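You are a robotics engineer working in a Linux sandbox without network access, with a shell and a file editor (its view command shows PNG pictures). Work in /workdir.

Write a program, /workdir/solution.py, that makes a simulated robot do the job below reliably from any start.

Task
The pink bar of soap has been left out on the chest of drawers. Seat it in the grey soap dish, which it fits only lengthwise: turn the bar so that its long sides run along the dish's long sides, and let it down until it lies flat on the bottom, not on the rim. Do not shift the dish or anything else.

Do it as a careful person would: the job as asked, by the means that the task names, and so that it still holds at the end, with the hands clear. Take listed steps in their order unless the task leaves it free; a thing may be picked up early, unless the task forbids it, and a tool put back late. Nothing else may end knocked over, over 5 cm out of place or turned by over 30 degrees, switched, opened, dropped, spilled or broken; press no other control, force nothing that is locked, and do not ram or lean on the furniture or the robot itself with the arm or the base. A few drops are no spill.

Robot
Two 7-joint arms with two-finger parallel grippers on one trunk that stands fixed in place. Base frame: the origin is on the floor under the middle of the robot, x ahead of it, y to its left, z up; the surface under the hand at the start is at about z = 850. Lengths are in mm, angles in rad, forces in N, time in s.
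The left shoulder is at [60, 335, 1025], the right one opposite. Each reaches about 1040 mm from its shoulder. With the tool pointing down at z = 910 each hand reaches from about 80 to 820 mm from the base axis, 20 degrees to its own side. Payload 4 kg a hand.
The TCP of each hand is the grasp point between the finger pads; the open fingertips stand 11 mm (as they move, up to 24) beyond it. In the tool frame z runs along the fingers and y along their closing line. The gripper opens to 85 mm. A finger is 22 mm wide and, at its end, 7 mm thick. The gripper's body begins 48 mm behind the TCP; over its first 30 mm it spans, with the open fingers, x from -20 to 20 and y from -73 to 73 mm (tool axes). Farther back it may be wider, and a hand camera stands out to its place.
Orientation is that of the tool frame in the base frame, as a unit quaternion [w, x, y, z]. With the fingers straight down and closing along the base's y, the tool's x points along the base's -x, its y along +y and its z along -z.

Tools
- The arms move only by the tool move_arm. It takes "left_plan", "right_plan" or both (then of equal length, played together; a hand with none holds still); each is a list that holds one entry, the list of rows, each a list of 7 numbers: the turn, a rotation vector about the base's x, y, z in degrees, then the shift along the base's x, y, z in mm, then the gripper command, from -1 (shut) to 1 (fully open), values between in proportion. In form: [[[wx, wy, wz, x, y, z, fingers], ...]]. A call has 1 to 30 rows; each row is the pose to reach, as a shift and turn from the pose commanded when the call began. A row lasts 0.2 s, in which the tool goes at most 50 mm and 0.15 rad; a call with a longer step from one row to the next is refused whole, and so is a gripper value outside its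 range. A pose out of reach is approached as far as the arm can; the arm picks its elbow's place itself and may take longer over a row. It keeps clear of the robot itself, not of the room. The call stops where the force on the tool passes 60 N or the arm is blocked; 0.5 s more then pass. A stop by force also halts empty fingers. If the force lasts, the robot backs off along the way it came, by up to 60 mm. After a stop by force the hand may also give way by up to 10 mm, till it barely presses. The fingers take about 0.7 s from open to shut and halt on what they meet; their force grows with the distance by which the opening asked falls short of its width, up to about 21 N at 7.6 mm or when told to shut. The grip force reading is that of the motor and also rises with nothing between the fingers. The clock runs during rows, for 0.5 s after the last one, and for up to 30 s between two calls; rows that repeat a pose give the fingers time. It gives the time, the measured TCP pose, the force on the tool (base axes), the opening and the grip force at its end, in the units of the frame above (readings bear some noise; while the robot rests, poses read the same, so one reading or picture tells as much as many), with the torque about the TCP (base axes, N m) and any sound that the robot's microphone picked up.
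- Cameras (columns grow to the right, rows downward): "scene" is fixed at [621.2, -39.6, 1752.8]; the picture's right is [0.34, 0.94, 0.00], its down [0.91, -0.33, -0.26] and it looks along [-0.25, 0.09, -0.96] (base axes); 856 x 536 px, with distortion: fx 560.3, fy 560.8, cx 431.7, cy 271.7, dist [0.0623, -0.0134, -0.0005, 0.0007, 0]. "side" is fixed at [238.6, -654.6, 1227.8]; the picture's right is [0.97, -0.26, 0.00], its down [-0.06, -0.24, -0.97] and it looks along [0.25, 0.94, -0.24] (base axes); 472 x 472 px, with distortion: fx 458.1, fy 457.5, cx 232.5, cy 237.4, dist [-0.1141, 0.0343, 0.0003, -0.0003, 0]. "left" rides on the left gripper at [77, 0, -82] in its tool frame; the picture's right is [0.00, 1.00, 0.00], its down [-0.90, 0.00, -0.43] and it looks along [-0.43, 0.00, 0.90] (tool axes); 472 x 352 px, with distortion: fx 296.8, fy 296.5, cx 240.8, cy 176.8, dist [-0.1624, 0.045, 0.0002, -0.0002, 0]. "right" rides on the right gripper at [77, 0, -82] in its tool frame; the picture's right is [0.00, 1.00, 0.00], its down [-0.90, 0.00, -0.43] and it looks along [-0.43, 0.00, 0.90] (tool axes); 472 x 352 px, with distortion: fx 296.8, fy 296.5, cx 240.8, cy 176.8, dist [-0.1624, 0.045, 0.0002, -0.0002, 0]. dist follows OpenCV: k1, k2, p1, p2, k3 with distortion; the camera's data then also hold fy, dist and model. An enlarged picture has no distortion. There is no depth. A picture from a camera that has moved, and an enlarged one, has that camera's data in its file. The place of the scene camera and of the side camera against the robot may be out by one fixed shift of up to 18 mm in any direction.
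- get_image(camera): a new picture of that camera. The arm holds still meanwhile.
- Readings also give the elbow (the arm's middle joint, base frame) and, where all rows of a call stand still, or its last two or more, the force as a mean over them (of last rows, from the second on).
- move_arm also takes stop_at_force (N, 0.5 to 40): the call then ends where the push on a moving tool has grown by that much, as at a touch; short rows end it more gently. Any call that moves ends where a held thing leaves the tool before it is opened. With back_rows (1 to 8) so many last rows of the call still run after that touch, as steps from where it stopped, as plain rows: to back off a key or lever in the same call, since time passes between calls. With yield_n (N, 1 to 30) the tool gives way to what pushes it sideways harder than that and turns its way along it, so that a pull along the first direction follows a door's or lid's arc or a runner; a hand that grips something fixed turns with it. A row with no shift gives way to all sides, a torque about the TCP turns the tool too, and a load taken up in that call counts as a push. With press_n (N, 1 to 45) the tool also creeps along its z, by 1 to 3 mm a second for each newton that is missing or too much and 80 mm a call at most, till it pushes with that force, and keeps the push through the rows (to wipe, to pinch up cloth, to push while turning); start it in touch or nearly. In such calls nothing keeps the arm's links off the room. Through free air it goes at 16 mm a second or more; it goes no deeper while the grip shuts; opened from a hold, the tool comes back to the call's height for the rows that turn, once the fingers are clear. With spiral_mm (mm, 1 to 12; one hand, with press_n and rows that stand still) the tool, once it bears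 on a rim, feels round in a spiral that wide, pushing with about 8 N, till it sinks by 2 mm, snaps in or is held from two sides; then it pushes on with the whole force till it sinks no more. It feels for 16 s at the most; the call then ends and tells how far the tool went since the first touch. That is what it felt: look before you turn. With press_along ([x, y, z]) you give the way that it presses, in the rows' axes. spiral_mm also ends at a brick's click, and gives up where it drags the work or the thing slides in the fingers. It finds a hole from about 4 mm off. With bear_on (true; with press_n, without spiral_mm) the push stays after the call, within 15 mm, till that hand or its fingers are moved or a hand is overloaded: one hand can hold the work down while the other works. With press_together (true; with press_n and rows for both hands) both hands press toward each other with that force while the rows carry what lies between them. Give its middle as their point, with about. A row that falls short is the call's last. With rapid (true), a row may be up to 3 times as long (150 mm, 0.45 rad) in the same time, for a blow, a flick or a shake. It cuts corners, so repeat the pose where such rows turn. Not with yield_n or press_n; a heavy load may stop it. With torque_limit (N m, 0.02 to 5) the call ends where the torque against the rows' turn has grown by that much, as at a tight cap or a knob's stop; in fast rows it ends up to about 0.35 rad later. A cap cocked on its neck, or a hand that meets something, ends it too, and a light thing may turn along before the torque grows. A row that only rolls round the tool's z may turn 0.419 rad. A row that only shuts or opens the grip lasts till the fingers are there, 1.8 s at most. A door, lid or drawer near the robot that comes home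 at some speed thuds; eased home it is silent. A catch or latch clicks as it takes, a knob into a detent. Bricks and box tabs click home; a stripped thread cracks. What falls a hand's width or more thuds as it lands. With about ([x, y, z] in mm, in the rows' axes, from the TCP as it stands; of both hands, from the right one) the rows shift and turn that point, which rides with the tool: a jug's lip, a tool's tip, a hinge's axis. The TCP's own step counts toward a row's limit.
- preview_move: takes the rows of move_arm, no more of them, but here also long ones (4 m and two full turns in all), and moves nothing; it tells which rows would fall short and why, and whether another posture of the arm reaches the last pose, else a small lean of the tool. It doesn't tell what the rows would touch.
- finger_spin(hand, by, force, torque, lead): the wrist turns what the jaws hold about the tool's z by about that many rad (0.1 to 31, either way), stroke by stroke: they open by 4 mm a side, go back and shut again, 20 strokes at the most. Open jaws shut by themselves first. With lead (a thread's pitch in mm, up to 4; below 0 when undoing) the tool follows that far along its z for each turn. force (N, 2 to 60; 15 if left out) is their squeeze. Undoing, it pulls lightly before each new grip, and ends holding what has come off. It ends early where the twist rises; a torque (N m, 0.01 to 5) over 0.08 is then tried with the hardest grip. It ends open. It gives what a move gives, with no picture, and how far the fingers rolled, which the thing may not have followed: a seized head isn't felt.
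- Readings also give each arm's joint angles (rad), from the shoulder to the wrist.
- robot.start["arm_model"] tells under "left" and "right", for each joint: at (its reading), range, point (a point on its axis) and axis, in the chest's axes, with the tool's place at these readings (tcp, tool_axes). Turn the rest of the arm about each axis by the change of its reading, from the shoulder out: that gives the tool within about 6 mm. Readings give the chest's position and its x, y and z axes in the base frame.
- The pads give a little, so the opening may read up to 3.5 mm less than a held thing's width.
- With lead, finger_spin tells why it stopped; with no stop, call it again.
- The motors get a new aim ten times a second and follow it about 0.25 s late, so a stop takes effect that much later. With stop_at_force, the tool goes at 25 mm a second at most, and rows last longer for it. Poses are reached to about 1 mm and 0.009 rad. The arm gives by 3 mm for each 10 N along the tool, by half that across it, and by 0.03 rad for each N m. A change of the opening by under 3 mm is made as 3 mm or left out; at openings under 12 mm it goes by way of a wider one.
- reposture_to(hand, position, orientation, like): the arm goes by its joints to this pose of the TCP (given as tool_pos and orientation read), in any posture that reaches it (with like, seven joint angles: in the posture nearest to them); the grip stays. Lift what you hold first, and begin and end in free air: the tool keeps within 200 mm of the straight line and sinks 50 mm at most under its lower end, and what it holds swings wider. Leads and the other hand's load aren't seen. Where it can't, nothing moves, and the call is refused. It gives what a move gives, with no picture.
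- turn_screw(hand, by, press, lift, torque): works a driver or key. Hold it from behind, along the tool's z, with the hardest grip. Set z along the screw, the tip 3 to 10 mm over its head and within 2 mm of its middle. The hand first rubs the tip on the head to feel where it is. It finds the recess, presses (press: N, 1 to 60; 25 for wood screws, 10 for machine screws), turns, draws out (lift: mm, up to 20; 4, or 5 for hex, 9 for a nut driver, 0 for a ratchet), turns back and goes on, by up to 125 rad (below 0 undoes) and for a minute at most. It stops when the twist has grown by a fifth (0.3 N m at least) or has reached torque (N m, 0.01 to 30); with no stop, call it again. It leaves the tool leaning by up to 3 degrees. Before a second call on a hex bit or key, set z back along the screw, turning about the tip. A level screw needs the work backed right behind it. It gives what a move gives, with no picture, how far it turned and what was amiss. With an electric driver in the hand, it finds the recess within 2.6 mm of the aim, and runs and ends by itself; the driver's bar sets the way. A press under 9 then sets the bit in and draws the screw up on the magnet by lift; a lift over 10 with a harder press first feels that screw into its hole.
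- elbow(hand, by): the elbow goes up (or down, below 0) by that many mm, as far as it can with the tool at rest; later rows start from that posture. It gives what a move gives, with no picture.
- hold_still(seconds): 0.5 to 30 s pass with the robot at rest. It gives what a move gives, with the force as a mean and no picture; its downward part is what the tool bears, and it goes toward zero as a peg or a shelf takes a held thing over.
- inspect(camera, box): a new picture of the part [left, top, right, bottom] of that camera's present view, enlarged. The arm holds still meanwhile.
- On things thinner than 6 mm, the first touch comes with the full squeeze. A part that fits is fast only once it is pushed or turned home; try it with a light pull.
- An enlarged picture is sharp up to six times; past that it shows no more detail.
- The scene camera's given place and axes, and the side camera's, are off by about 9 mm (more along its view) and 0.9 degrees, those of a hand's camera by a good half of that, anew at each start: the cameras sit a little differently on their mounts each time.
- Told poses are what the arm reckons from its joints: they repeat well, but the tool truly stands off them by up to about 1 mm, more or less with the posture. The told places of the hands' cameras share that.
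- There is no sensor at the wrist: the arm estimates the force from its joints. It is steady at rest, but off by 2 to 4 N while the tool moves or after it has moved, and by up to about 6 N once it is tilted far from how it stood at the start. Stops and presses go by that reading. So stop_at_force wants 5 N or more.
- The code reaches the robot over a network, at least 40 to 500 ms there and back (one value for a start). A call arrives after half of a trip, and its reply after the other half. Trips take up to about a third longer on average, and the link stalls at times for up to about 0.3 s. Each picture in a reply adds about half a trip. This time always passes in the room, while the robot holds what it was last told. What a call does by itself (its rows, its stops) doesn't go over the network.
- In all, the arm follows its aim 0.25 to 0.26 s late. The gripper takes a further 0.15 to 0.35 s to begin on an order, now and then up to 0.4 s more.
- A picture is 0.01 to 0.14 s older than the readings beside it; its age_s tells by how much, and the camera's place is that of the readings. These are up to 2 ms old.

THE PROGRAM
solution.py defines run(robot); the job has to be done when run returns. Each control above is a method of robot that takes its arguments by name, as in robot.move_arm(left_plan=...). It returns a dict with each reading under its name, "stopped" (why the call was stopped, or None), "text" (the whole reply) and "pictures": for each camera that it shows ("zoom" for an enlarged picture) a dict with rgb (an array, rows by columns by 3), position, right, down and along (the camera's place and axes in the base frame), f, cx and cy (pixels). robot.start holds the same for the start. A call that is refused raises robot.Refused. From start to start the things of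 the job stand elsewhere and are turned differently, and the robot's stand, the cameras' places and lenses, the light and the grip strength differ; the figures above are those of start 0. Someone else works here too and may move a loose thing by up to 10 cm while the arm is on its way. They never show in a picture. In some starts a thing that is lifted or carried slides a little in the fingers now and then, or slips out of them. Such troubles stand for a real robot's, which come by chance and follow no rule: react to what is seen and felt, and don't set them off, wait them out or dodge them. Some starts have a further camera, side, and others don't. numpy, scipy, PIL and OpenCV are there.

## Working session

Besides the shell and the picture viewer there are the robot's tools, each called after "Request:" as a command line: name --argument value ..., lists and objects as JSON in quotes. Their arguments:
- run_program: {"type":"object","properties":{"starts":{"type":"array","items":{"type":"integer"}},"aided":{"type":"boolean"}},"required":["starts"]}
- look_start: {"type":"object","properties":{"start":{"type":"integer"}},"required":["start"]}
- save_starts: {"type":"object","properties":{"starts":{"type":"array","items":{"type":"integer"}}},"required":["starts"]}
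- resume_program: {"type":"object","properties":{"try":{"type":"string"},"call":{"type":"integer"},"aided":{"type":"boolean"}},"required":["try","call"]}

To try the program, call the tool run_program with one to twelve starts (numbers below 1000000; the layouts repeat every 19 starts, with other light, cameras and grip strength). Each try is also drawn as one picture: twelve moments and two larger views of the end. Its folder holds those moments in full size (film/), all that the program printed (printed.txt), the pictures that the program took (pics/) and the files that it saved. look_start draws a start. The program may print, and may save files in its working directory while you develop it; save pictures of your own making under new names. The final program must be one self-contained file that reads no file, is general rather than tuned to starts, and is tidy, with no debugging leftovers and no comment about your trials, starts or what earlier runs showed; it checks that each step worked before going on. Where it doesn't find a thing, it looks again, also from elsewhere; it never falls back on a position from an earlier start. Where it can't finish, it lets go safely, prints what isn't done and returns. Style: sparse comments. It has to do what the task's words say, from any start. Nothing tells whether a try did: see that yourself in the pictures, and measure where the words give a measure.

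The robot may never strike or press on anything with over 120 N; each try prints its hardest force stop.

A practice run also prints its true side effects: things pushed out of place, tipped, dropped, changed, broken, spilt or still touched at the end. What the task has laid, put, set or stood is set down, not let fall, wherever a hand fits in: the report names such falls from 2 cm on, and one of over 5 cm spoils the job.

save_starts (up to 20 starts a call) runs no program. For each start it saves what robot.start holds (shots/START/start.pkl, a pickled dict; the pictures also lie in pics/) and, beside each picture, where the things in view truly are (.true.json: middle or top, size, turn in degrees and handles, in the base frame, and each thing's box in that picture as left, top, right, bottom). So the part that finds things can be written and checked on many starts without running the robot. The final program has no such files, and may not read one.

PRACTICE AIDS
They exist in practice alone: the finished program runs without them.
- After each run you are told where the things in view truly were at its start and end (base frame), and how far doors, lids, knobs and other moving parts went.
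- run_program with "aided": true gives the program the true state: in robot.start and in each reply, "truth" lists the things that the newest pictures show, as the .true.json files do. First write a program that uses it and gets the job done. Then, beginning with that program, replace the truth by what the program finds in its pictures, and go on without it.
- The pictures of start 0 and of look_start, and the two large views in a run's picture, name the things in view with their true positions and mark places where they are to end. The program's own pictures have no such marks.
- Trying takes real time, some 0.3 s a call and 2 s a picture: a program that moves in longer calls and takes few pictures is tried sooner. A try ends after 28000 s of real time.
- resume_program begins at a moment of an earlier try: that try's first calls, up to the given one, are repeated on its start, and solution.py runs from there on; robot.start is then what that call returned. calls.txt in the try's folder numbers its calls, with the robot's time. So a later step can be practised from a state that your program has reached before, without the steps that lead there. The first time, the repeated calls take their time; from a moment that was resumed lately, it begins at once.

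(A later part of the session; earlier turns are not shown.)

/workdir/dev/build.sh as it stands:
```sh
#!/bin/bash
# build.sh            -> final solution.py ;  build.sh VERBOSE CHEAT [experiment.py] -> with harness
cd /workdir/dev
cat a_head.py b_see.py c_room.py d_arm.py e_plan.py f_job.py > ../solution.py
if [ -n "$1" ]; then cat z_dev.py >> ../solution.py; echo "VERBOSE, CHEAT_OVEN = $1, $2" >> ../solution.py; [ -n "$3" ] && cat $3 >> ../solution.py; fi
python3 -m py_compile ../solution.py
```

Request:
run_program --starts '[120,159,153]' --aided true

```text
start 120: the program ran to its end; ended at 85 s after 85 calls; force stops 0; side effects: none; picture: runs/040_start120/film.png
truly, at the start (base frame, mm): bar of soap middle [562.0, 324.0, 865.0], turned 73.0 degrees; soap dish middle [660.0, 150.0, 862.0], turned 90.0 degrees; mini oven temperature dial middle [432.0, 409.0, 1042.0], turned to -0.0 degrees (shut 0.0, open 270.0); mini oven timer dial middle [432.0, 409.0, 944.0], turned to 0.0 degrees (shut 0.0, open 270.0); polymer clay bear middle [531.0, 115.0, 857.0], turned -100.0 degrees; small baking tin middle [530.0, 150.0, 857.0], turned 90.0 degrees; mini oven door middle [447.0, 629.0, 993.0], turned to -0.0 degrees (shut 0.0, open 88.0); polymer clay heart middle [529.0, 185.0, 857.0], turned -100.0 degrees; dial middle [730.0, 20.0, 898.0], turned to 0.0 degrees (shut 0.0, open 355.0); kitchen timer middle [730.0, 20.0, 867.0], turned -90.0 degrees
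truly, at the end (base frame, mm): bar of soap middle [661.0, 150.0, 874.0], turned 90.0 degrees; soap dish middle [660.0, 150.0, 862.0], turned 90.0 degrees; mini oven temperature dial middle [432.0, 409.0, 1042.0], turned to -0.0 degrees (shut 0.0, open 270.0); mini oven timer dial middle [432.0, 409.0, 944.0], turned to 0.0 degrees (shut 0.0, open 270.0); polymer clay heart middle [529.0, 185.0, 857.0], turned -100.0 degrees; small baking tin middle [530.0, 150.0, 857.0], turned 90.0 degrees; polymer clay bear middle [531.0, 115.0, 857.0], turned -100.0 degrees; mini oven door middle [447.0, 629.0, 993.0], turned to -0.0 degrees (shut 0.0, open 88.0); mini oven plug middle [888.0, 200.0, 1050.0], turned -90.0 degrees; dial middle [730.0, 20.0, 898.0], turned to 0.0 degrees (shut 0.0, open 355.0)
truly, parts that move: mini oven temperature dial turns from 0 (shut) to 270 (open) degrees: -0 at the start, -0 to -0 on the way, -0 at the end; mini oven timer dial turns from 0 (shut) to 270 (open) degrees: 0 at the start, 0 to 0 on the way, 0 at the end; mini oven door turns from 0 (shut) to 88 (open) degrees: -0 at the start, -0 to -0 on the way, -0 at the end; dial turns from 0 (shut) to 355 (open) degrees: 0 at the start, 0 to 0 on the way, 0 at the end; top chest drawer slides from 0 (shut) to 393 (open) mm: 0 at the start, 0 to 0 on the way, 0 at the end; second chest drawer slides from 0 (shut) to 393 (open) mm: 0 at the start, 0 to 0 on the way, 0 at the end
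  pick t46 w 53.2 [563 323 903] y73 t3 [660 150 862] y90 t0
  seat t58 w 59.5 [661 150 874] y90 t0 [660 150 862] y90 t0
The bar of soap lies flat in the dish.
cpu 19

start 159: the program ran to its end; ended at 302 s after 174 calls; force stops 0; side effects: none; picture: runs/040_start159/film.png
truly, at the start (base frame, mm): bar of soap middle [561.0, 178.0, 865.0], turned -20.0 degrees; soap dish middle [555.0, 44.0, 862.0], turned 106.0 degrees; mini oven temperature dial middle [383.0, 259.0, 1042.0], turned to -0.0 degrees (shut 0.0, open 270.0); mini oven timer dial middle [383.0, 259.0, 944.0], turned to 0.0 degrees (shut 0.0, open 270.0); mini oven door middle [397.0, 479.0, 993.0], turned to -0.0 degrees (shut 0.0, open 88.0); polymer clay bear middle [390.0, -35.0, 857.0], turned -100.0 degrees; small baking tin middle [389.0, 0.0, 857.0], turned 90.0 degrees; polymer clay heart middle [388.0, 35.0, 857.0], turned -100.0 degrees; dial middle [589.0, -130.0, 898.0], turned to 0.0 degrees (shut 0.0, open 355.0); kitchen timer middle [589.0, -130.0, 867.0], turned -90.0 degrees
truly, at the end (base frame, mm): bar of soap middle [554.0, 44.0, 874.0], turned -74.0 degrees; soap dish middle [555.0, 44.0, 862.0], turned 106.0 degrees; mini oven temperature dial middle [383.0, 259.0, 1042.0], turned to -0.0 degrees (shut 0.0, open 270.0); mini oven timer dial middle [383.0, 259.0, 944.0], turned to 0.0 degrees (shut 0.0, open 270.0); mini oven door middle [397.0, 479.0, 993.0], turned to -0.0 degrees (shut 0.0, open 88.0); polymer clay heart middle [388.0, 35.0, 857.0], turned -100.0 degrees; small baking tin middle [389.0, 0.0, 857.0], turned 90.0 degrees; polymer clay bear middle [390.0, -35.0, 857.0], turned -100.0 degrees; mini oven cord middle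 [793.0, 122.0, 890.0]; dial middle [589.0, -130.0, 898.0], turned to 0.0 degrees (shut 0.0, open 355.0); top chest drawer middle [510.0, 250.0, 721.0], slid to 0.0 (shut 0.0, open 393.0)
truly, parts that move: mini oven temperature dial turns from 0 (shut) to 270 (open) degrees: -0 at the start, -0 to -0 on the way, -0 at the end; mini oven timer dial turns from 0 (shut) to 270 (open) degrees: 0 at the start, 0 to 0 on the way, 0 at the end; mini oven door turns from 0 (shut) to 88 (open) degrees: -0 at the start, -0 to -0 on the way, -0 at the end; dial turns from 0 (shut) to 355 (open) degrees: 0 at the start, 0 to 0 on the way, 0 at the end; top chest drawer slides from 0 (shut) to 393 (open) mm: 0 at the start, 0 to 0 on the way, 0 at the end; second chest drawer slides from 0 (shut) to 393 (open) mm: 0 at the start, 0 to 0 on the way, 0 at the end
  slide t99 w 76.3 [630 169 865] y-27 t0 [555  44 862] y106 t0
  slide t184 w 76.3 [657  86 865] y-27 t0 [555  44 862] y106 t0
  pick t244 w 54.0 [657  87 902] y-27 t0 [555  44 862] y106 t0
  seat t259 w 59.2 [554  44 874] y-74 t0 [555  44 862] y106 t0
The bar of soap lies flat in the dish.
cpu 80

start 153: the program ran to its end; ended at 176 s after 127 calls; force stops 0; side effects: none; picture: runs/040_start153/film.png
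truly, at the start (base frame, mm): bar of soap middle [376.0, 55.0, 865.0], turned 75.0 degrees; soap dish middle [557.0, 0.0, 862.0], turned 143.0 degrees; mini oven temperature dial middle [383.0, 159.0, 1042.0], turned to -0.0 degrees (shut 0.0, open 270.0); mini oven timer dial middle [383.0, 159.0, 944.0], turned to 0.0 degrees (shut 0.0, open 270.0); mini oven door middle [397.0, 379.0, 993.0], turned to -0.0 degrees (shut 0.0, open 88.0); polymer clay bear middle [381.0, -135.0, 857.0], turned -100.0 degrees; dial middle [580.0, -230.0, 898.0], turned to 0.0 degrees (shut 0.0, open 355.0); small baking tin middle [380.0, -100.0, 857.0], turned 90.0 degrees; polymer clay heart middle [379.0, -65.0, 857.0], turned -100.0 degrees; kitchen timer middle [580.0, -230.0, 867.0], turned -90.0 degrees; top chest drawer middle [510.0, 150.0, 721.0], slid to 0.0 (shut 0.0, open 393.0); mini oven plug middle [838.0, -50.0, 1050.0], turned -90.0 degrees
truly, at the end (base frame, mm): bar of soap middle [559.0, 3.0, 874.0], turned 144.0 degrees; soap dish middle [557.0, 0.0, 862.0], turned 143.0 degrees; mini oven temperature dial middle [383.0, 159.0, 1042.0], turned to -0.0 degrees (shut 0.0, open 270.0); mini oven timer dial middle [383.0, 159.0, 944.0], turned to 0.0 degrees (shut 0.0, open 270.0); mini oven door middle [397.0, 379.0, 993.0], turned to -0.0 degrees (shut 0.0, open 88.0); polymer clay heart middle [379.0, -65.0, 857.0], turned -100.0 degrees; mini oven plug middle [838.0, -50.0, 1050.0], turned -90.0 degrees; small baking tin middle [380.0, -100.0, 857.0], turned 90.0 degrees; mini oven cord middle [793.0, 23.0, 890.0]; top chest drawer middle [510.0, 150.0, 721.0], slid to 0.0 (shut 0.0, open 393.0); polymer clay bear middle [381.0, -135.0, 857.0],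 turned -100.0 degrees
truly, parts that move: mini oven temperature dial turns from 0 (shut) to 270 (open) degrees: -0 at the start, -0 to -0 on the way, -0 at the end; mini oven timer dial turns from 0 (shut) to 270 (open) degrees: 0 at the start, 0 to 0 on the way, 0 at the end; mini oven door turns from 0 (shut) to 88 (open) degrees: -0 at the start, -0 to -0 on the way, -0 at the end; dial turns from 0 (shut) to 355 (open) degrees: 0 at the start, 0 to 0 on the way, 0 at the end; top chest drawer slides from 0 (shut) to 393 (open) mm: 0 at the start, 0 to 0 on the way, 0 at the end; second chest drawer slides from 0 (shut) to 393 (open) mm: 0 at the start, 0 to 0 on the way, 0 at the end
  pick t59 w 21.3 [378  53 865] y74 t11 [557   0 862] y143 t0
Setback: the bar is not in the fingers.
  let_go t63 w 59.1 [378  53 865] y74 t11 [557   0 862] y143 t0
  pick t125 w 53.5 [378  54 903] y74 t10 [557   0 862] y143 t0
  seat t142 w 59.1 [559   3 874] y144 t0 [557   0 862] y143 t0
The bar of soap lies flat in the dish.
cpu 29
```

```bash
cd /workdir/dev && ./build.sh && cd .. && awk 'length>120{print FNR": "length}' solution.py; wc -l solution.py; grep -n '#' solution.py | grep -v -- '-----' | cut -c1-170; grep -n -i 'truth\|open(\|pickle\|start[0-9]\|trial\|debug' solution.py; python3 - <<'E'
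import ast,re
src=open('/workdir/solution.py').read(); t=ast.parse(src)
names=set()
for n in ast.walk(t):
    if isinstance(n,(ast.FunctionDef,ast.ClassDef)): names.add(n.name)
    if isinstance(n,ast.Name) and isinstance(n.ctx,ast.Store): names.add(n.id)
    if isinstance(n,ast.Attribute) and isinstance(n.ctx,ast.Store): names.add(n.attr)
    if isinstance(n,(ast.Import,ast.ImportFrom)): names|={a.asname or a.name for a in n.names}
print([n for n in names if len(re.findall(r'\b'+n+r'\b',src))<2])
import builtins
print('undefined',{n.id for n in ast.walk(t) if isinstance(n,ast.Name)}-names-set(dir(builtins))-{a.arg for a in ast.walk(t) if isinstance(a,ast.arg)}-{h.name for h in ast.walk(t) if isinstance(h,ast.ExceptHandler)})
L=src.split('\n')
for i,l in enumerate(L):
    if (l.startswith(('def ','class ','# ----')) and i>2 and not L[i-2].startswith('# ---') and (L[i-1] or L[i-2] or not L[i-3])): print('spacing',i+1,l)
print(repr(src[-90:]))
E
sed -n '/^# -* the job/,/# -------- looking/p' solution.py; sed -n '/def step/,$p' solution.py
```

```text
1106 solution.py
21:REST_ROLL = -5.3  # degrees: the bar's domed face rests on a flat to one side of its middle
281:    tint = profiles[..., 0] * np.minimum(light / (0.7 * light[:, :4].mean(1, keepdims=True)), 1)  # less in deep shade
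765:        self.nearest_side = -np.inf  # if the oven's wall can't be made out, it counts as right beside the things
['run']
undefined set()
spacing 362 # ---------------------------------------------------------------- the room
"job.let_go()\n    print('Not done: the bar of soap was not seen lying flat in the dish.')\n\n"
# ---------------------------------------------------------------- the job

SEARCH_SPOTS = [(470, 50), (640, 50), (520, 230), (470, -150), (680, -150), (650, 230)]


class Job:
    def __init__(self, robot):
        self.robot = robot
        self.arm, self.idle = Arm(robot, 'right'), Arm(robot, 'left')
        self.belief = Belief()
        self.room = self.side = None
        self.nearest_side = -np.inf  # if the oven's wall can't be made out, it counts as right beside the things
        self.held = None
        self.handled = False
        self.tried = []
        self.detours = self.nudges = 0

    @property
    def bar(self):
        """The bar's pose. Lying about level, it lies on one of its two flats."""
        place, turn = self.belief.poses[SOAP]
        if self.held is None and abs(roll_of(turn)) < 10 and abs(turn[2, 0]) < np.sin(2.5 * DEG):
            turn = level(turn) @ about(0, np.copysign(REST_ROLL, roll_of(turn)))
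        return place, turn

    @property
    def dish(self):
        return self.belief.poses[DISH]

    def planner(self, arm):
        return Planner(arm, self.room, self.dish, 14 + 25 * self.detours)

    # -------- looking
    def step(self):
        """Look, and do what is next. Returns whether the job is done."""
        self.idle.park()
        self.survey()
        planner, other = self.planner(self.arm), self.planner(self.idle)
        if self.seated():
            aside = abs((self.bar[0] - self.dish[0]) @ self.dish[1][:, 1])
            if (roll_of(self.bar[1]) < 0 and aside < 5.5) or self.nudges == 3 or not planner.settles(self.bar):
                return True
            self.nudges += 1
            self.slide(planner.settles)
        elif planner.grasps(self.bar):
            goal = self.pick(planner)
            if goal:
                self.seat(goal)
            else:
                self.detours += 1
                self.set_down()
        elif planner.from_dish(self.bar[0][None]) < -10:
            self.slide(planner.settles)
        elif planner.drags(self.bar):
            self.slide(planner.drags)
        elif other.grasps(self.bar) or other.drags(self.bar):
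            self.change_hands()
        else:
            raise Setback('neither hand can get at the bar')
        self.rise()
        self.sight(self.picture(), SOAP, self.bar[0])
        return False


def run(robot):
    job = Job(robot)
    for _ in range(12):
        try:
            if job.step():
                print('The bar of soap lies flat in the dish.')
                return
        except (Setback, robot.Refused) as why:
            print(f'Setback: {why}.')
            with contextlib.suppress(robot.Refused):
                job.let_go()
    print('Not done: the bar of soap was not seen lying flat in the dish.')
```

```bash
cd /workdir/dev && python3 - <<'E'
for f in ('a_head.py','b_see.py','c_room.py','d_arm.py','e_plan.py'):
    s=open(f).read().strip('\n')+'\n\n\n'; open(f,'w').write(s)
s=open('f_job.py').read().strip('\n')+'\n'; open('f_job.py','w').write(s)
E
./build.sh && cp ../solution.py safe_v3.py && md5sum ../solution.py && grep -c 'development harness' ../solution.py
```

```text
e84f592665b2330fe975eed557a00b9d  ../solution.py
0
```

Request:
run_program --starts '[2014,2015,2016,2017,2018,2019,2020,2021,2022]'

```text
start 2014: the program ran to its end; ended at 127 s after 94 calls; force stops 0; side effects: none; picture: runs/041_start2014/film.png
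truly, at the start (base frame, mm): bar of soap middle [411.0, 73.0, 865.0], turned -3.0 degrees; soap dish middle [670.0, 33.0, 862.0], turned -91.0 degrees; mini oven temperature dial middle [383.0, 158.0, 1042.0], turned to -0.0 degrees (shut 0.0, open 270.0); mini oven timer dial middle [383.0, 158.0, 944.0], turned to 0.0 degrees (shut 0.0, open 270.0); mini oven door middle [397.0, 379.0, 993.0], turned to -0.0 degrees (shut 0.0, open 88.0); polymer clay bear middle [451.0, -106.0, 857.0], turned -100.0 degrees; small baking tin middle [450.0, -71.0, 857.0], turned 90.0 degrees; polymer clay heart middle [449.0, -36.0, 857.0], turned -100.0 degrees; dial middle [650.0, -201.0, 898.0], turned to 0.0 degrees (shut 0.0, open 355.0); top chest drawer middle [510.0, 150.0, 721.0], slid to 0.0 (shut 0.0, open 393.0); kitchen timer middle [650.0, -201.0, 867.0], turned -90.0 degrees
truly, at the end (base frame, mm): bar of soap middle [668.0, 34.0, 874.0], turned -91.0 degrees; soap dish middle [670.0, 33.0, 862.0], turned -91.0 degrees; mini oven plug middle [838.0, -50.0, 1050.0], turned -90.0 degrees; dial middle [650.0, -201.0, 898.0], turned to 0.0 degrees (shut 0.0, open 355.0); mini oven door middle [397.0, 379.0, 993.0], turned to -0.0 degrees (shut 0.0, open 88.0); kitchen timer middle [650.0, -201.0, 867.0], turned -90.0 degrees; mini oven temperature dial middle [383.0, 158.0, 1042.0], turned to -0.0 degrees (shut 0.0, open 270.0); polymer clay bear middle [451.0, -106.0, 857.0], turned -100.0 degrees; small baking tin middle [450.0, -71.0, 857.0], turned 90.0 degrees; mini oven cord middle [793.0, 22.0, 890.0]; polymer clay heart middle [449.0, -36.0, 857.0], turned -100.0 degrees; mini oven timer dial middle [383.0, 158.0, 944.0], turned to 0.0 degrees (shut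 0.0, open 270.0)
truly, parts that move: mini oven temperature dial turns from 0 (shut) to 270 (open) degrees: -0 at the start, -0 to -0 on the way, -0 at the end; mini oven timer dial turns from 0 (shut) to 270 (open) degrees: 0 at the start, 0 to 0 on the way, 0 at the end; mini oven door turns from 0 (shut) to 88 (open) degrees: -0 at the start, -0 to -0 on the way, -0 at the end; dial turns from 0 (shut) to 355 (open) degrees: 0 at the start, 0 to 0 on the way, 0 at the end; top chest drawer slides from 0 (shut) to 393 (open) mm: 0 at the start, 0 to 0 on the way, 0 at the end; second chest drawer slides from 0 (shut) to 393 (open) mm: 0 at the start, 0 to 0 on the way, 0 at the end
The bar of soap lies flat in the dish.

start 2015: the program ran to its end; ended at 91 s after 58 calls; force stops 0; side effects: none; picture: runs/041_start2015/film.png
truly, at the start (base frame, mm): bar of soap middle [376.0, 55.0, 865.0], turned 75.0 degrees; soap dish middle [557.0, 0.0, 862.0], turned 143.0 degrees; mini oven temperature dial middle [383.0, 158.0, 1042.0], turned to -0.0 degrees (shut 0.0, open 270.0); polymer clay bear middle [381.0, -135.0, 857.0], turned -100.0 degrees; mini oven timer dial middle [383.0, 158.0, 944.0], turned to 0.0 degrees (shut 0.0, open 270.0); dial middle [580.0, -230.0, 898.0], turned to 0.0 degrees (shut 0.0, open 355.0); small baking tin middle [380.0, -100.0, 857.0], turned 90.0 degrees; polymer clay heart middle [379.0, -65.0, 857.0], turned -100.0 degrees; kitchen timer middle [580.0, -230.0, 867.0], turned -90.0 degrees; mini oven door middle [397.0, 379.0, 993.0], turned to -0.0 degrees (shut 0.0, open 88.0)
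truly, at the end (base frame, mm): bar of soap middle [557.0, 0.0, 874.0], turned 143.0 degrees; soap dish middle [557.0, 0.0, 862.0], turned 143.0 degrees; mini oven door middle [397.0, 379.0, 993.0], turned to -0.0 degrees (shut 0.0, open 88.0); dial middle [580.0, -230.0, 898.0], turned to 0.0 degrees (shut 0.0, open 355.0); kitchen timer middle [580.0, -230.0, 867.0], turned -90.0 degrees; polymer clay bear middle [381.0, -135.0, 857.0], turned -100.0 degrees; mini oven temperature dial middle [383.0, 158.0, 1042.0], turned to -0.0 degrees (shut 0.0, open 270.0); small baking tin middle [380.0, -100.0, 857.0], turned 90.0 degrees; polymer clay heart middle [379.0, -65.0, 857.0], turned -100.0 degrees; mini oven timer dial middle [383.0, 158.0, 944.0], turned to 0.0 degrees (shut 0.0, open 270.0); mini oven cord middle [793.0, 22.0, 890.0]
truly, parts that move: mini oven temperature dial turns from 0 (shut) to 270 (open) degrees: -0 at the start, -0 to -0 on the way, -0 at the end; mini oven timer dial turns from 0 (shut) to 270 (open) degrees: 0 at the start, 0 to 0 on the way, 0 at the end; dial turns from 0 (shut) to 355 (open) degrees: 0 at the start, 0 to 0 on the way, 0 at the end; mini oven door turns from 0 (shut) to 88 (open) degrees: -0 at the start, -0 to -0 on the way, -0 at the end; top chest drawer slides from 0 (shut) to 393 (open) mm: 0 at the start, 0 to 0 on the way, 0 at the end; second chest drawer slides from 0 (shut) to 393 (open) mm: 0 at the start, 0 to 0 on the way, 0 at the end
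The bar of soap lies flat in the dish.

start 2016: the program ran to its end; ended at 83 s after 59 calls; force stops 0; side effects: none; picture: runs/041_start2016/film.png
truly, at the start (base frame, mm): bar of soap middle [477.0, 73.0, 865.0], turned -100.0 degrees; soap dish middle [641.0, -68.0, 862.0], turned 154.0 degrees; mini oven temperature dial middle [383.0, 158.0, 1042.0], turned to -0.0 degrees (shut 0.0, open 270.0); mini oven timer dial middle [383.0, 158.0, 944.0], turned to 0.0 degrees (shut 0.0, open 270.0); mini oven door middle [397.0, 379.0, 993.0], turned to -0.0 degrees (shut 0.0, open 88.0); polymer clay bear middle [483.0, -135.0, 857.0], turned -100.0 degrees; small baking tin middle [482.0, -100.0, 857.0], turned 90.0 degrees; polymer clay heart middle [481.0, -65.0, 857.0], turned -100.0 degrees; dial middle [682.0, -230.0, 898.0], turned to 0.0 degrees (shut 0.0, open 355.0)
truly, at the end (base frame, mm): bar of soap middle [641.0, -68.0, 874.0], turned 153.0 degrees; soap dish middle [641.0, -68.0, 862.0], turned 154.0 degrees; mini oven door middle [397.0, 379.0, 993.0], turned to -0.0 degrees (shut 0.0, open 88.0); dial middle [682.0, -230.0, 898.0], turned to 0.0 degrees (shut 0.0, open 355.0); kitchen timer middle [682.0, -230.0, 867.0], turned -90.0 degrees; mini oven plug middle [838.0, -50.0, 1050.0], turned -90.0 degrees; mini oven temperature dial middle [383.0, 158.0, 1042.0], turned to -0.0 degrees (shut 0.0, open 270.0); polymer clay bear middle [483.0, -135.0, 857.0], turned -100.0 degrees; small baking tin middle [482.0, -100.0, 857.0], turned 90.0 degrees; polymer clay heart middle [481.0, -65.0, 857.0], turned -100.0 degrees; mini oven timer dial middle [383.0, 158.0, 944.0], turned to 0.0 degrees (shut 0.0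, open 270.0); mini oven cord middle [793.0, 22.0, 890.0]
truly, parts that move: mini oven temperature dial turns from 0 (shut) to 270 (open) degrees: -0 at the start, -0 to -0 on the way, -0 at the end; mini oven timer dial turns from 0 (shut) to 270 (open) degrees: 0 at the start, 0 to 0 on the way, 0 at the end; mini oven door turns from 0 (shut) to 88 (open) degrees: -0 at the start, -0 to -0 on the way, -0 at the end; dial turns from 0 (shut) to 355 (open) degrees: 0 at the start, 0 to 0 on the way, 0 at the end; top chest drawer slides from 0 (shut) to 393 (open) mm: 0 at the start, 0 to 0 on the way, 0 at the end; second chest drawer slides from 0 (shut) to 393 (open) mm: 0 at the start, 0 to 0 on the way, 0 at the end
The bar of soap lies flat in the dish.

start 2017: the program ran to its end; ended at 72 s after 56 calls; force stops 0; side effects: none; picture: runs/041_start2017/film.png
truly, at the start (base frame, mm): bar of soap middle [605.0, 115.0, 865.0], turned -74.0 degrees; soap dish middle [753.0, -148.0, 862.0], turned 149.0 degrees; mini oven temperature dial middle [383.0, 208.0, 1042.0], turned to -0.0 degrees (shut 0.0, open 270.0); dial middle [620.0, -180.0, 898.0], turned to 0.0 degrees (shut 0.0, open 355.0); mini oven timer dial middle [383.0, 208.0, 944.0], turned to 0.0 degrees (shut 0.0, open 270.0); kitchen timer middle [620.0, -180.0, 867.0], turned -90.0 degrees; polymer clay bear middle [421.0, -85.0, 857.0], turned -100.0 degrees; small baking tin middle [420.0, -50.0, 857.0], turned 90.0 degrees; mini oven door middle [397.0, 429.0, 993.0], turned to -0.0 degrees (shut 0.0, open 88.0); polymer clay heart middle [419.0, -15.0, 857.0], turned -100.0 degrees; plug middle [779.0, -500.0, 873.0], turned -90.0 degrees; mini oven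 plug middle [838.0, 0.0, 1050.0], turned -90.0 degrees
truly, at the end (base frame, mm): bar of soap middle [756.0, -143.0, 874.0], turned 149.0 degrees; soap dish middle [753.0, -147.0, 862.0], turned 149.0 degrees; mini oven door middle [397.0, 429.0, 993.0], turned to -0.0 degrees (shut 0.0, open 88.0); mini oven temperature dial middle [383.0, 208.0, 1042.0], turned to -0.0 degrees (shut 0.0, open 270.0); dial middle [620.0, -180.0, 898.0], turned to 0.0 degrees (shut 0.0, open 355.0); kitchen timer middle [620.0, -180.0, 867.0], turned -90.0 degrees; mini oven timer dial middle [383.0, 208.0, 944.0], turned to 0.0 degrees (shut 0.0, open 270.0); plug middle [779.0, -500.0, 873.0], turned -90.0 degrees; mini oven plug middle [838.0, 0.0, 1050.0], turned -90.0 degrees
truly, parts that move: mini oven temperature dial turns from 0 (shut) to 270 (open) degrees: -0 at the start, -0 to -0 on the way, -0 at the end; dial turns from 0 (shut) to 355 (open) degrees: 0 at the start, 0 to 0 on the way, 0 at the end; mini oven timer dial turns from 0 (shut) to 270 (open) degrees: 0 at the start, 0 to 0 on the way, 0 at the end; mini oven door turns from 0 (shut) to 88 (open) degrees: -0 at the start, -0 to -0 on the way, -0 at the end; top chest drawer slides from 0 (shut) to 393 (open) mm: 0 at the start, 0 to 0 on the way, 0 at the end; second chest drawer slides from 0 (shut) to 393 (open) mm: 0 at the start, 0 to 0 on the way, 0 at the end
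The bar of soap lies flat in the dish.

start 2018: the program ran to its end; ended at 62 s after 55 calls; force stops 0; side effects: none; picture: runs/041_start2018/film.png
truly, at the start (base frame, mm): bar of soap middle [449.0, 93.0, 865.0], turned -20.0 degrees; soap dish middle [586.0, -57.0, 862.0], turned -31.0 degrees; mini oven temperature dial middle [383.0, 208.0, 1042.0], turned to -0.0 degrees (shut 0.0, open 270.0); mini oven timer dial middle [383.0, 208.0, 944.0], turned to 0.0 degrees (shut 0.0, open 270.0); dial middle [591.0, -180.0, 898.0], turned to 0.0 degrees (shut 0.0, open 355.0); polymer clay bear middle [392.0, -85.0, 857.0], turned -100.0 degrees; mini oven door middle [397.0, 429.0, 993.0], turned to -0.0 degrees (shut 0.0, open 88.0); small baking tin middle [391.0, -50.0, 857.0], turned 90.0 degrees; polymer clay heart middle [390.0, -15.0, 857.0], turned -100.0 degrees; kitchen timer middle [591.0, -180.0, 867.0], turned -90.0 degrees; mini oven plug middle [838.0, 0.0, 1050.0], turned -90.0 degrees
truly, at the end (base frame, mm): bar of soap middle [585.0, -58.0, 874.0], turned -32.0 degrees; soap dish middle [586.0, -57.0, 862.0], turned -31.0 degrees; dial middle [591.0, -180.0, 898.0], turned to 0.0 degrees (shut 0.0, open 355.0); mini oven door middle [397.0, 429.0, 993.0], turned to -0.0 degrees (shut 0.0, open 88.0); mini oven temperature dial middle [383.0, 208.0, 1042.0], turned to -0.0 degrees (shut 0.0, open 270.0); kitchen timer middle [591.0, -180.0, 867.0], turned -90.0 degrees; polymer clay bear middle [392.0, -85.0, 857.0], turned -100.0 degrees; mini oven timer dial middle [383.0, 208.0, 944.0], turned to 0.0 degrees (shut 0.0, open 270.0); small baking tin middle [391.0, -50.0, 857.0], turned 90.0 degrees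; mini oven plug middle [838.0, 0.0, 1050.0], turned -90.0 degrees; polymer clay heart middle [390.0, -15.0, 857.0], turned -100.0 degrees
truly, parts that move: mini oven temperature dial turns from 0 (shut) to 270 (open) degrees: -0 at the start, -0 to -0 on the way, -0 at the end; mini oven timer dial turns from 0 (shut) to 270 (open) degrees: 0 at the start, 0 to 0 on the way, 0 at the end; dial turns from 0 (shut) to 355 (open) degrees: 0 at the start, 0 to 0 on the way, 0 at the end; mini oven door turns from 0 (shut) to 88 (open) degrees: -0 at the start, -0 to -0 on the way, -0 at the end; top chest drawer slides from 0 (shut) to 393 (open) mm: 0 at the start, 0 to 0 on the way, 0 at the end; second chest drawer slides from 0 (shut) to 393 (open) mm: 0 at the start, 0 to 0 on the way, 0 at the end
The bar of soap lies flat in the dish.

start 2019: the program ran to its end; ended at 97 s after 62 calls; force stops 0; side effects: none; picture: runs/041_start2019/film.png
truly, at the start (base frame, mm): bar of soap middle [657.0, 64.0, 865.0], turned -36.0 degrees; soap dish middle [798.0, -62.0, 862.0], turned 101.0 degrees; mini oven temperature dial middle [583.0, 159.0, 1042.0], turned to -0.0 degrees (shut 0.0, open 270.0); mini oven timer dial middle [583.0, 159.0, 944.0], turned to 0.0 degrees (shut 0.0, open 270.0); polymer clay bear middle [615.0, -135.0, 857.0], turned -100.0 degrees; mini oven door middle [597.0, 379.0, 993.0], turned to -0.0 degrees (shut 0.0, open 88.0); small baking tin middle [614.0, -100.0, 857.0], turned 90.0 degrees; polymer clay heart middle [613.0, -65.0, 857.0], turned -100.0 degrees; dial middle [814.0, -230.0, 898.0], turned to 0.0 degrees (shut 0.0, open 355.0)
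truly, at the end (base frame, mm): bar of soap middle [803.0, -61.0, 874.0], turned -80.0 degrees; soap dish middle [798.0, -62.0, 862.0], turned 101.0 degrees; dial middle [814.0, -230.0, 898.0], turned to 0.0 degrees (shut 0.0, open 355.0); kitchen timer middle [814.0, -230.0, 867.0], turned -90.0 degrees; polymer clay bear middle [615.0, -135.0, 857.0], turned -100.0 degrees; small baking tin middle [614.0, -100.0, 857.0], turned 90.0 degrees; polymer clay heart middle [613.0, -65.0, 857.0], turned -100.0 degrees; mini oven plug middle [1038.0, -50.0, 1050.0], turned -90.0 degrees; mini oven door middle [597.0, 379.0, 993.0], turned to -0.0 degrees (shut 0.0, open 88.0); mini oven temperature dial middle [583.0, 159.0, 1042.0], turned to -0.0 degrees (shut 0.0, open 270.0)
truly, parts that move: mini oven temperature dial turns from 0 (shut) to 270 (open) degrees: -0 at the start, -0 to -0 on the way, -0 at the end; mini oven timer dial turns from 0 (shut) to 270 (open) degrees: 0 at the start, 0 to 0 on the way, 0 at the end; mini oven door turns from 0 (shut) to 88 (open) degrees: -0 at the start, -0 to -0 on the way, -0 at the end; dial turns from 0 (shut) to 355 (open) degrees: 0 at the start, 0 to 0 on the way, 0 at the end; top chest drawer slides from 0 (shut) to 393 (open) mm: 0 at the start, 0 to 0 on the way, 0 at the end; second chest drawer slides from 0 (shut) to 393 (open) mm: 0 at the start, 0 to 0 on the way, 0 at the end
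The bar of soap lies flat in the dish.

start 2020: the program ran to its end; ended at 84 s after 79 calls; force stops 0; side effects: none; picture: runs/041_start2020/film.png
truly, at the start (base frame, mm): bar of soap middle [562.0, 324.0, 865.0], turned 73.0 degrees; soap dish middle [660.0, 150.0, 862.0], turned 90.0 degrees; mini oven temperature dial middle [433.0, 409.0, 1042.0], turned to -0.0 degrees (shut 0.0, open 270.0); mini oven timer dial middle [433.0, 409.0, 944.0], turned to 0.0 degrees (shut 0.0, open 270.0); polymer clay bear middle [531.0, 115.0, 857.0], turned -100.0 degrees; small baking tin middle [530.0, 150.0, 857.0], turned 90.0 degrees; polymer clay heart middle [529.0, 185.0, 857.0], turned -100.0 degrees; mini oven door middle [447.0, 629.0, 993.0], turned to -0.0 degrees (shut 0.0, open 88.0); dial middle [730.0, 20.0, 898.0], turned to 0.0 degrees (shut 0.0, open 355.0); kitchen timer middle [730.0, 20.0, 867.0], turned -90.0 degrees
truly, at the end (base frame, mm): bar of soap middle [655.0, 150.0, 874.0], turned 90.0 degrees; soap dish middle [658.0, 150.0, 862.0], turned 90.0 degrees; mini oven temperature dial middle [433.0, 409.0, 1042.0], turned to -0.0 degrees (shut 0.0, open 270.0); dial middle [730.0, 20.0, 898.0], turned to 0.0 degrees (shut 0.0, open 355.0); kitchen timer middle [730.0, 20.0, 867.0], turned -90.0 degrees; mini oven timer dial middle [433.0, 409.0, 944.0], turned to 0.0 degrees (shut 0.0, open 270.0); polymer clay bear middle [531.0, 115.0, 857.0], turned -100.0 degrees; small baking tin middle [530.0, 150.0, 857.0], turned 90.0 degrees; polymer clay heart middle [529.0, 185.0, 857.0], turned -100.0 degrees; mini oven door middle [447.0, 629.0, 993.0], turned to -0.0 degrees (shut 0.0, open 88.0)
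truly, parts that move: mini oven temperature dial turns from 0 (shut) to 270 (open) degrees: -0 at the start, -0 to -0 on the way, -0 at the end; mini oven timer dial turns from 0 (shut) to 270 (open) degrees: 0 at the start, 0 to 0 on the way, 0 at the end; mini oven door turns from 0 (shut) to 88 (open) degrees: -0 at the start, -0 to -0 on the way, -0 at the end; dial turns from 0 (shut) to 355 (open) degrees: 0 at the start, 0 to 0 on the way, 0 at the end; top chest drawer slides from 0 (shut) to 393 (open) mm: 0 at the start, 0 to 0 on the way, 0 at the end; second chest drawer slides from 0 (shut) to 393 (open) mm: 0 at the start, 0 to 0 on the way, 0 at the end
Setback: the bar is no longer where it was.
The bar of soap lies flat in the dish.

start 2021: the program ran to its end; ended at 162 s after 94 calls; force stops 0; side effects: none; picture: runs/041_start2021/film.png
truly, at the start (base frame, mm): bar of soap middle [561.0, 178.0, 865.0], turned -20.0 degrees; soap dish middle [555.0, 44.0, 862.0], turned 106.0 degrees; mini oven temperature dial middle [383.0, 259.0, 1042.0], turned to -0.0 degrees (shut 0.0, open 270.0); mini oven timer dial middle [383.0, 259.0, 944.0], turned to 0.0 degrees (shut 0.0, open 270.0); mini oven door middle [397.0, 479.0, 993.0], turned to -0.0 degrees (shut 0.0, open 88.0); dial middle [589.0, -130.0, 898.0], turned to 0.0 degrees (shut 0.0, open 355.0); polymer clay bear middle [390.0, -35.0, 857.0], turned -100.0 degrees; kitchen timer middle [589.0, -130.0, 867.0], turned -90.0 degrees; small baking tin middle [389.0, 0.0, 857.0], turned 90.0 degrees; polymer clay heart middle [388.0, 35.0, 857.0], turned -100.0 degrees; mini oven plug middle [838.0, 50.0, 1050.0], turned -90.0 degrees
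truly, at the end (base frame, mm): bar of soap middle [554.0, 44.0, 874.0], turned -73.0 degrees; soap dish middle [555.0, 44.0, 862.0], turned 106.0 degrees; mini oven temperature dial middle [383.0, 259.0, 1042.0], turned to -0.0 degrees (shut 0.0, open 270.0); dial middle [589.0, -130.0, 898.0], turned to 0.0 degrees (shut 0.0, open 355.0); mini oven door middle [397.0, 479.0, 993.0], turned to -0.0 degrees (shut 0.0, open 88.0); kitchen timer middle [589.0, -130.0, 867.0], turned -90.0 degrees; polymer clay bear middle [390.0, -35.0, 857.0], turned -100.0 degrees; mini oven timer dial middle [383.0, 259.0, 944.0], turned to 0.0 degrees (shut 0.0, open 270.0); small baking tin middle [389.0, 0.0, 857.0], turned 90.0 degrees; polymer clay heart middle [388.0, 35.0, 857.0], turned -100.0 degrees; mini oven plug middle [838.0, 50.0, 1050.0], turned -90.0 degrees
truly, parts that move: mini oven temperature dial turns from 0 (shut) to 270 (open) degrees: -0 at the start, -0 to -0 on the way, -0 at the end; mini oven timer dial turns from 0 (shut) to 270 (open) degrees: 0 at the start, 0 to 0 on the way, 0 at the end; mini oven door turns from 0 (shut) to 88 (open) degrees: -0 at the start, -0 to -0 on the way, -0 at the end; dial turns from 0 (shut) to 355 (open) degrees: 0 at the start, 0 to 0 on the way, 0 at the end; top chest drawer slides from 0 (shut) to 393 (open) mm: 0 at the start, 0 to 0 on the way, 0 at the end; second chest drawer slides from 0 (shut) to 393 (open) mm: 0 at the start, 0 to 0 on the way, 0 at the end
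The bar of soap lies flat in the dish.

start 2022: the program ran to its end; ended at 151 s after 95 calls; force stops 0; side effects: none; picture: runs/041_start2022/film.png
truly, at the start (base frame, mm): bar of soap middle [537.0, 277.0, 865.0], turned 14.0 degrees; soap dish middle [653.0, 100.0, 862.0], turned 90.0 degrees; mini oven temperature dial middle [383.0, 359.0, 1042.0], turned to -0.0 degrees (shut 0.0, open 270.0); mini oven timer dial middle [383.0, 359.0, 944.0], turned to 0.0 degrees (shut 0.0, open 270.0); polymer clay bear middle [524.0, 65.0, 857.0], turned -100.0 degrees; small baking tin middle [523.0, 100.0, 857.0], turned 90.0 degrees; polymer clay heart middle [522.0, 135.0, 857.0], turned -100.0 degrees; mini oven door middle [397.0, 579.0, 993.0], turned to -0.0 degrees (shut 0.0, open 88.0); dial middle [723.0, -30.0, 898.0], turned to 0.0 degrees (shut 0.0, open 355.0); kitchen timer middle [723.0, -30.0, 867.0], turned -90.0 degrees
truly, at the end (base frame, mm): bar of soap middle [655.0, 101.0, 874.0], turned 91.0 degrees; soap dish middle [653.0, 100.0, 862.0], turned 90.0 degrees; mini oven temperature dial middle [383.0, 359.0, 1042.0], turned to -0.0 degrees (shut 0.0, open 270.0); dial middle [723.0, -30.0, 898.0], turned to 0.0 degrees (shut 0.0, open 355.0); mini oven timer dial middle [383.0, 359.0, 944.0], turned to 0.0 degrees (shut 0.0, open 270.0); kitchen timer middle [723.0, -30.0, 867.0], turned -90.0 degrees; mini oven door middle [397.0, 579.0, 993.0], turned to -0.0 degrees (shut 0.0, open 88.0); polymer clay bear middle [524.0, 65.0, 857.0], turned -100.0 degrees; small baking tin middle [523.0, 100.0, 857.0], turned 90.0 degrees; polymer clay heart middle [522.0, 135.0, 857.0], turned -100.0 degrees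; mini oven cord middle [793.0, 222.0, 890.0]; plug middle [779.0, -350.0, 873.0], turned -90.0 degrees
truly, parts that move: mini oven temperature dial turns from 0 (shut) to 270 (open) degrees: -0 at the start, -0 to -0 on the way, -0 at the end; mini oven timer dial turns from 0 (shut) to 270 (open) degrees: 0 at the start, 0 to 0 on the way, 0 at the end; mini oven door turns from 0 (shut) to 88 (open) degrees: -0 at the start, -0 to -0 on the way, -0 at the end; dial turns from 0 (shut) to 355 (open) degrees: 0 at the start, 0 to 0 on the way, 0 at the end; top chest drawer slides from 0 (shut) to 393 (open) mm: 0 at the start, 0 to 0 on the way, 0 at the end; second chest drawer slides from 0 (shut) to 393 (open) mm: 0 at the start, 0 to 0 on the way, 0 at the end
The bar of soap lies flat in the dish.
```

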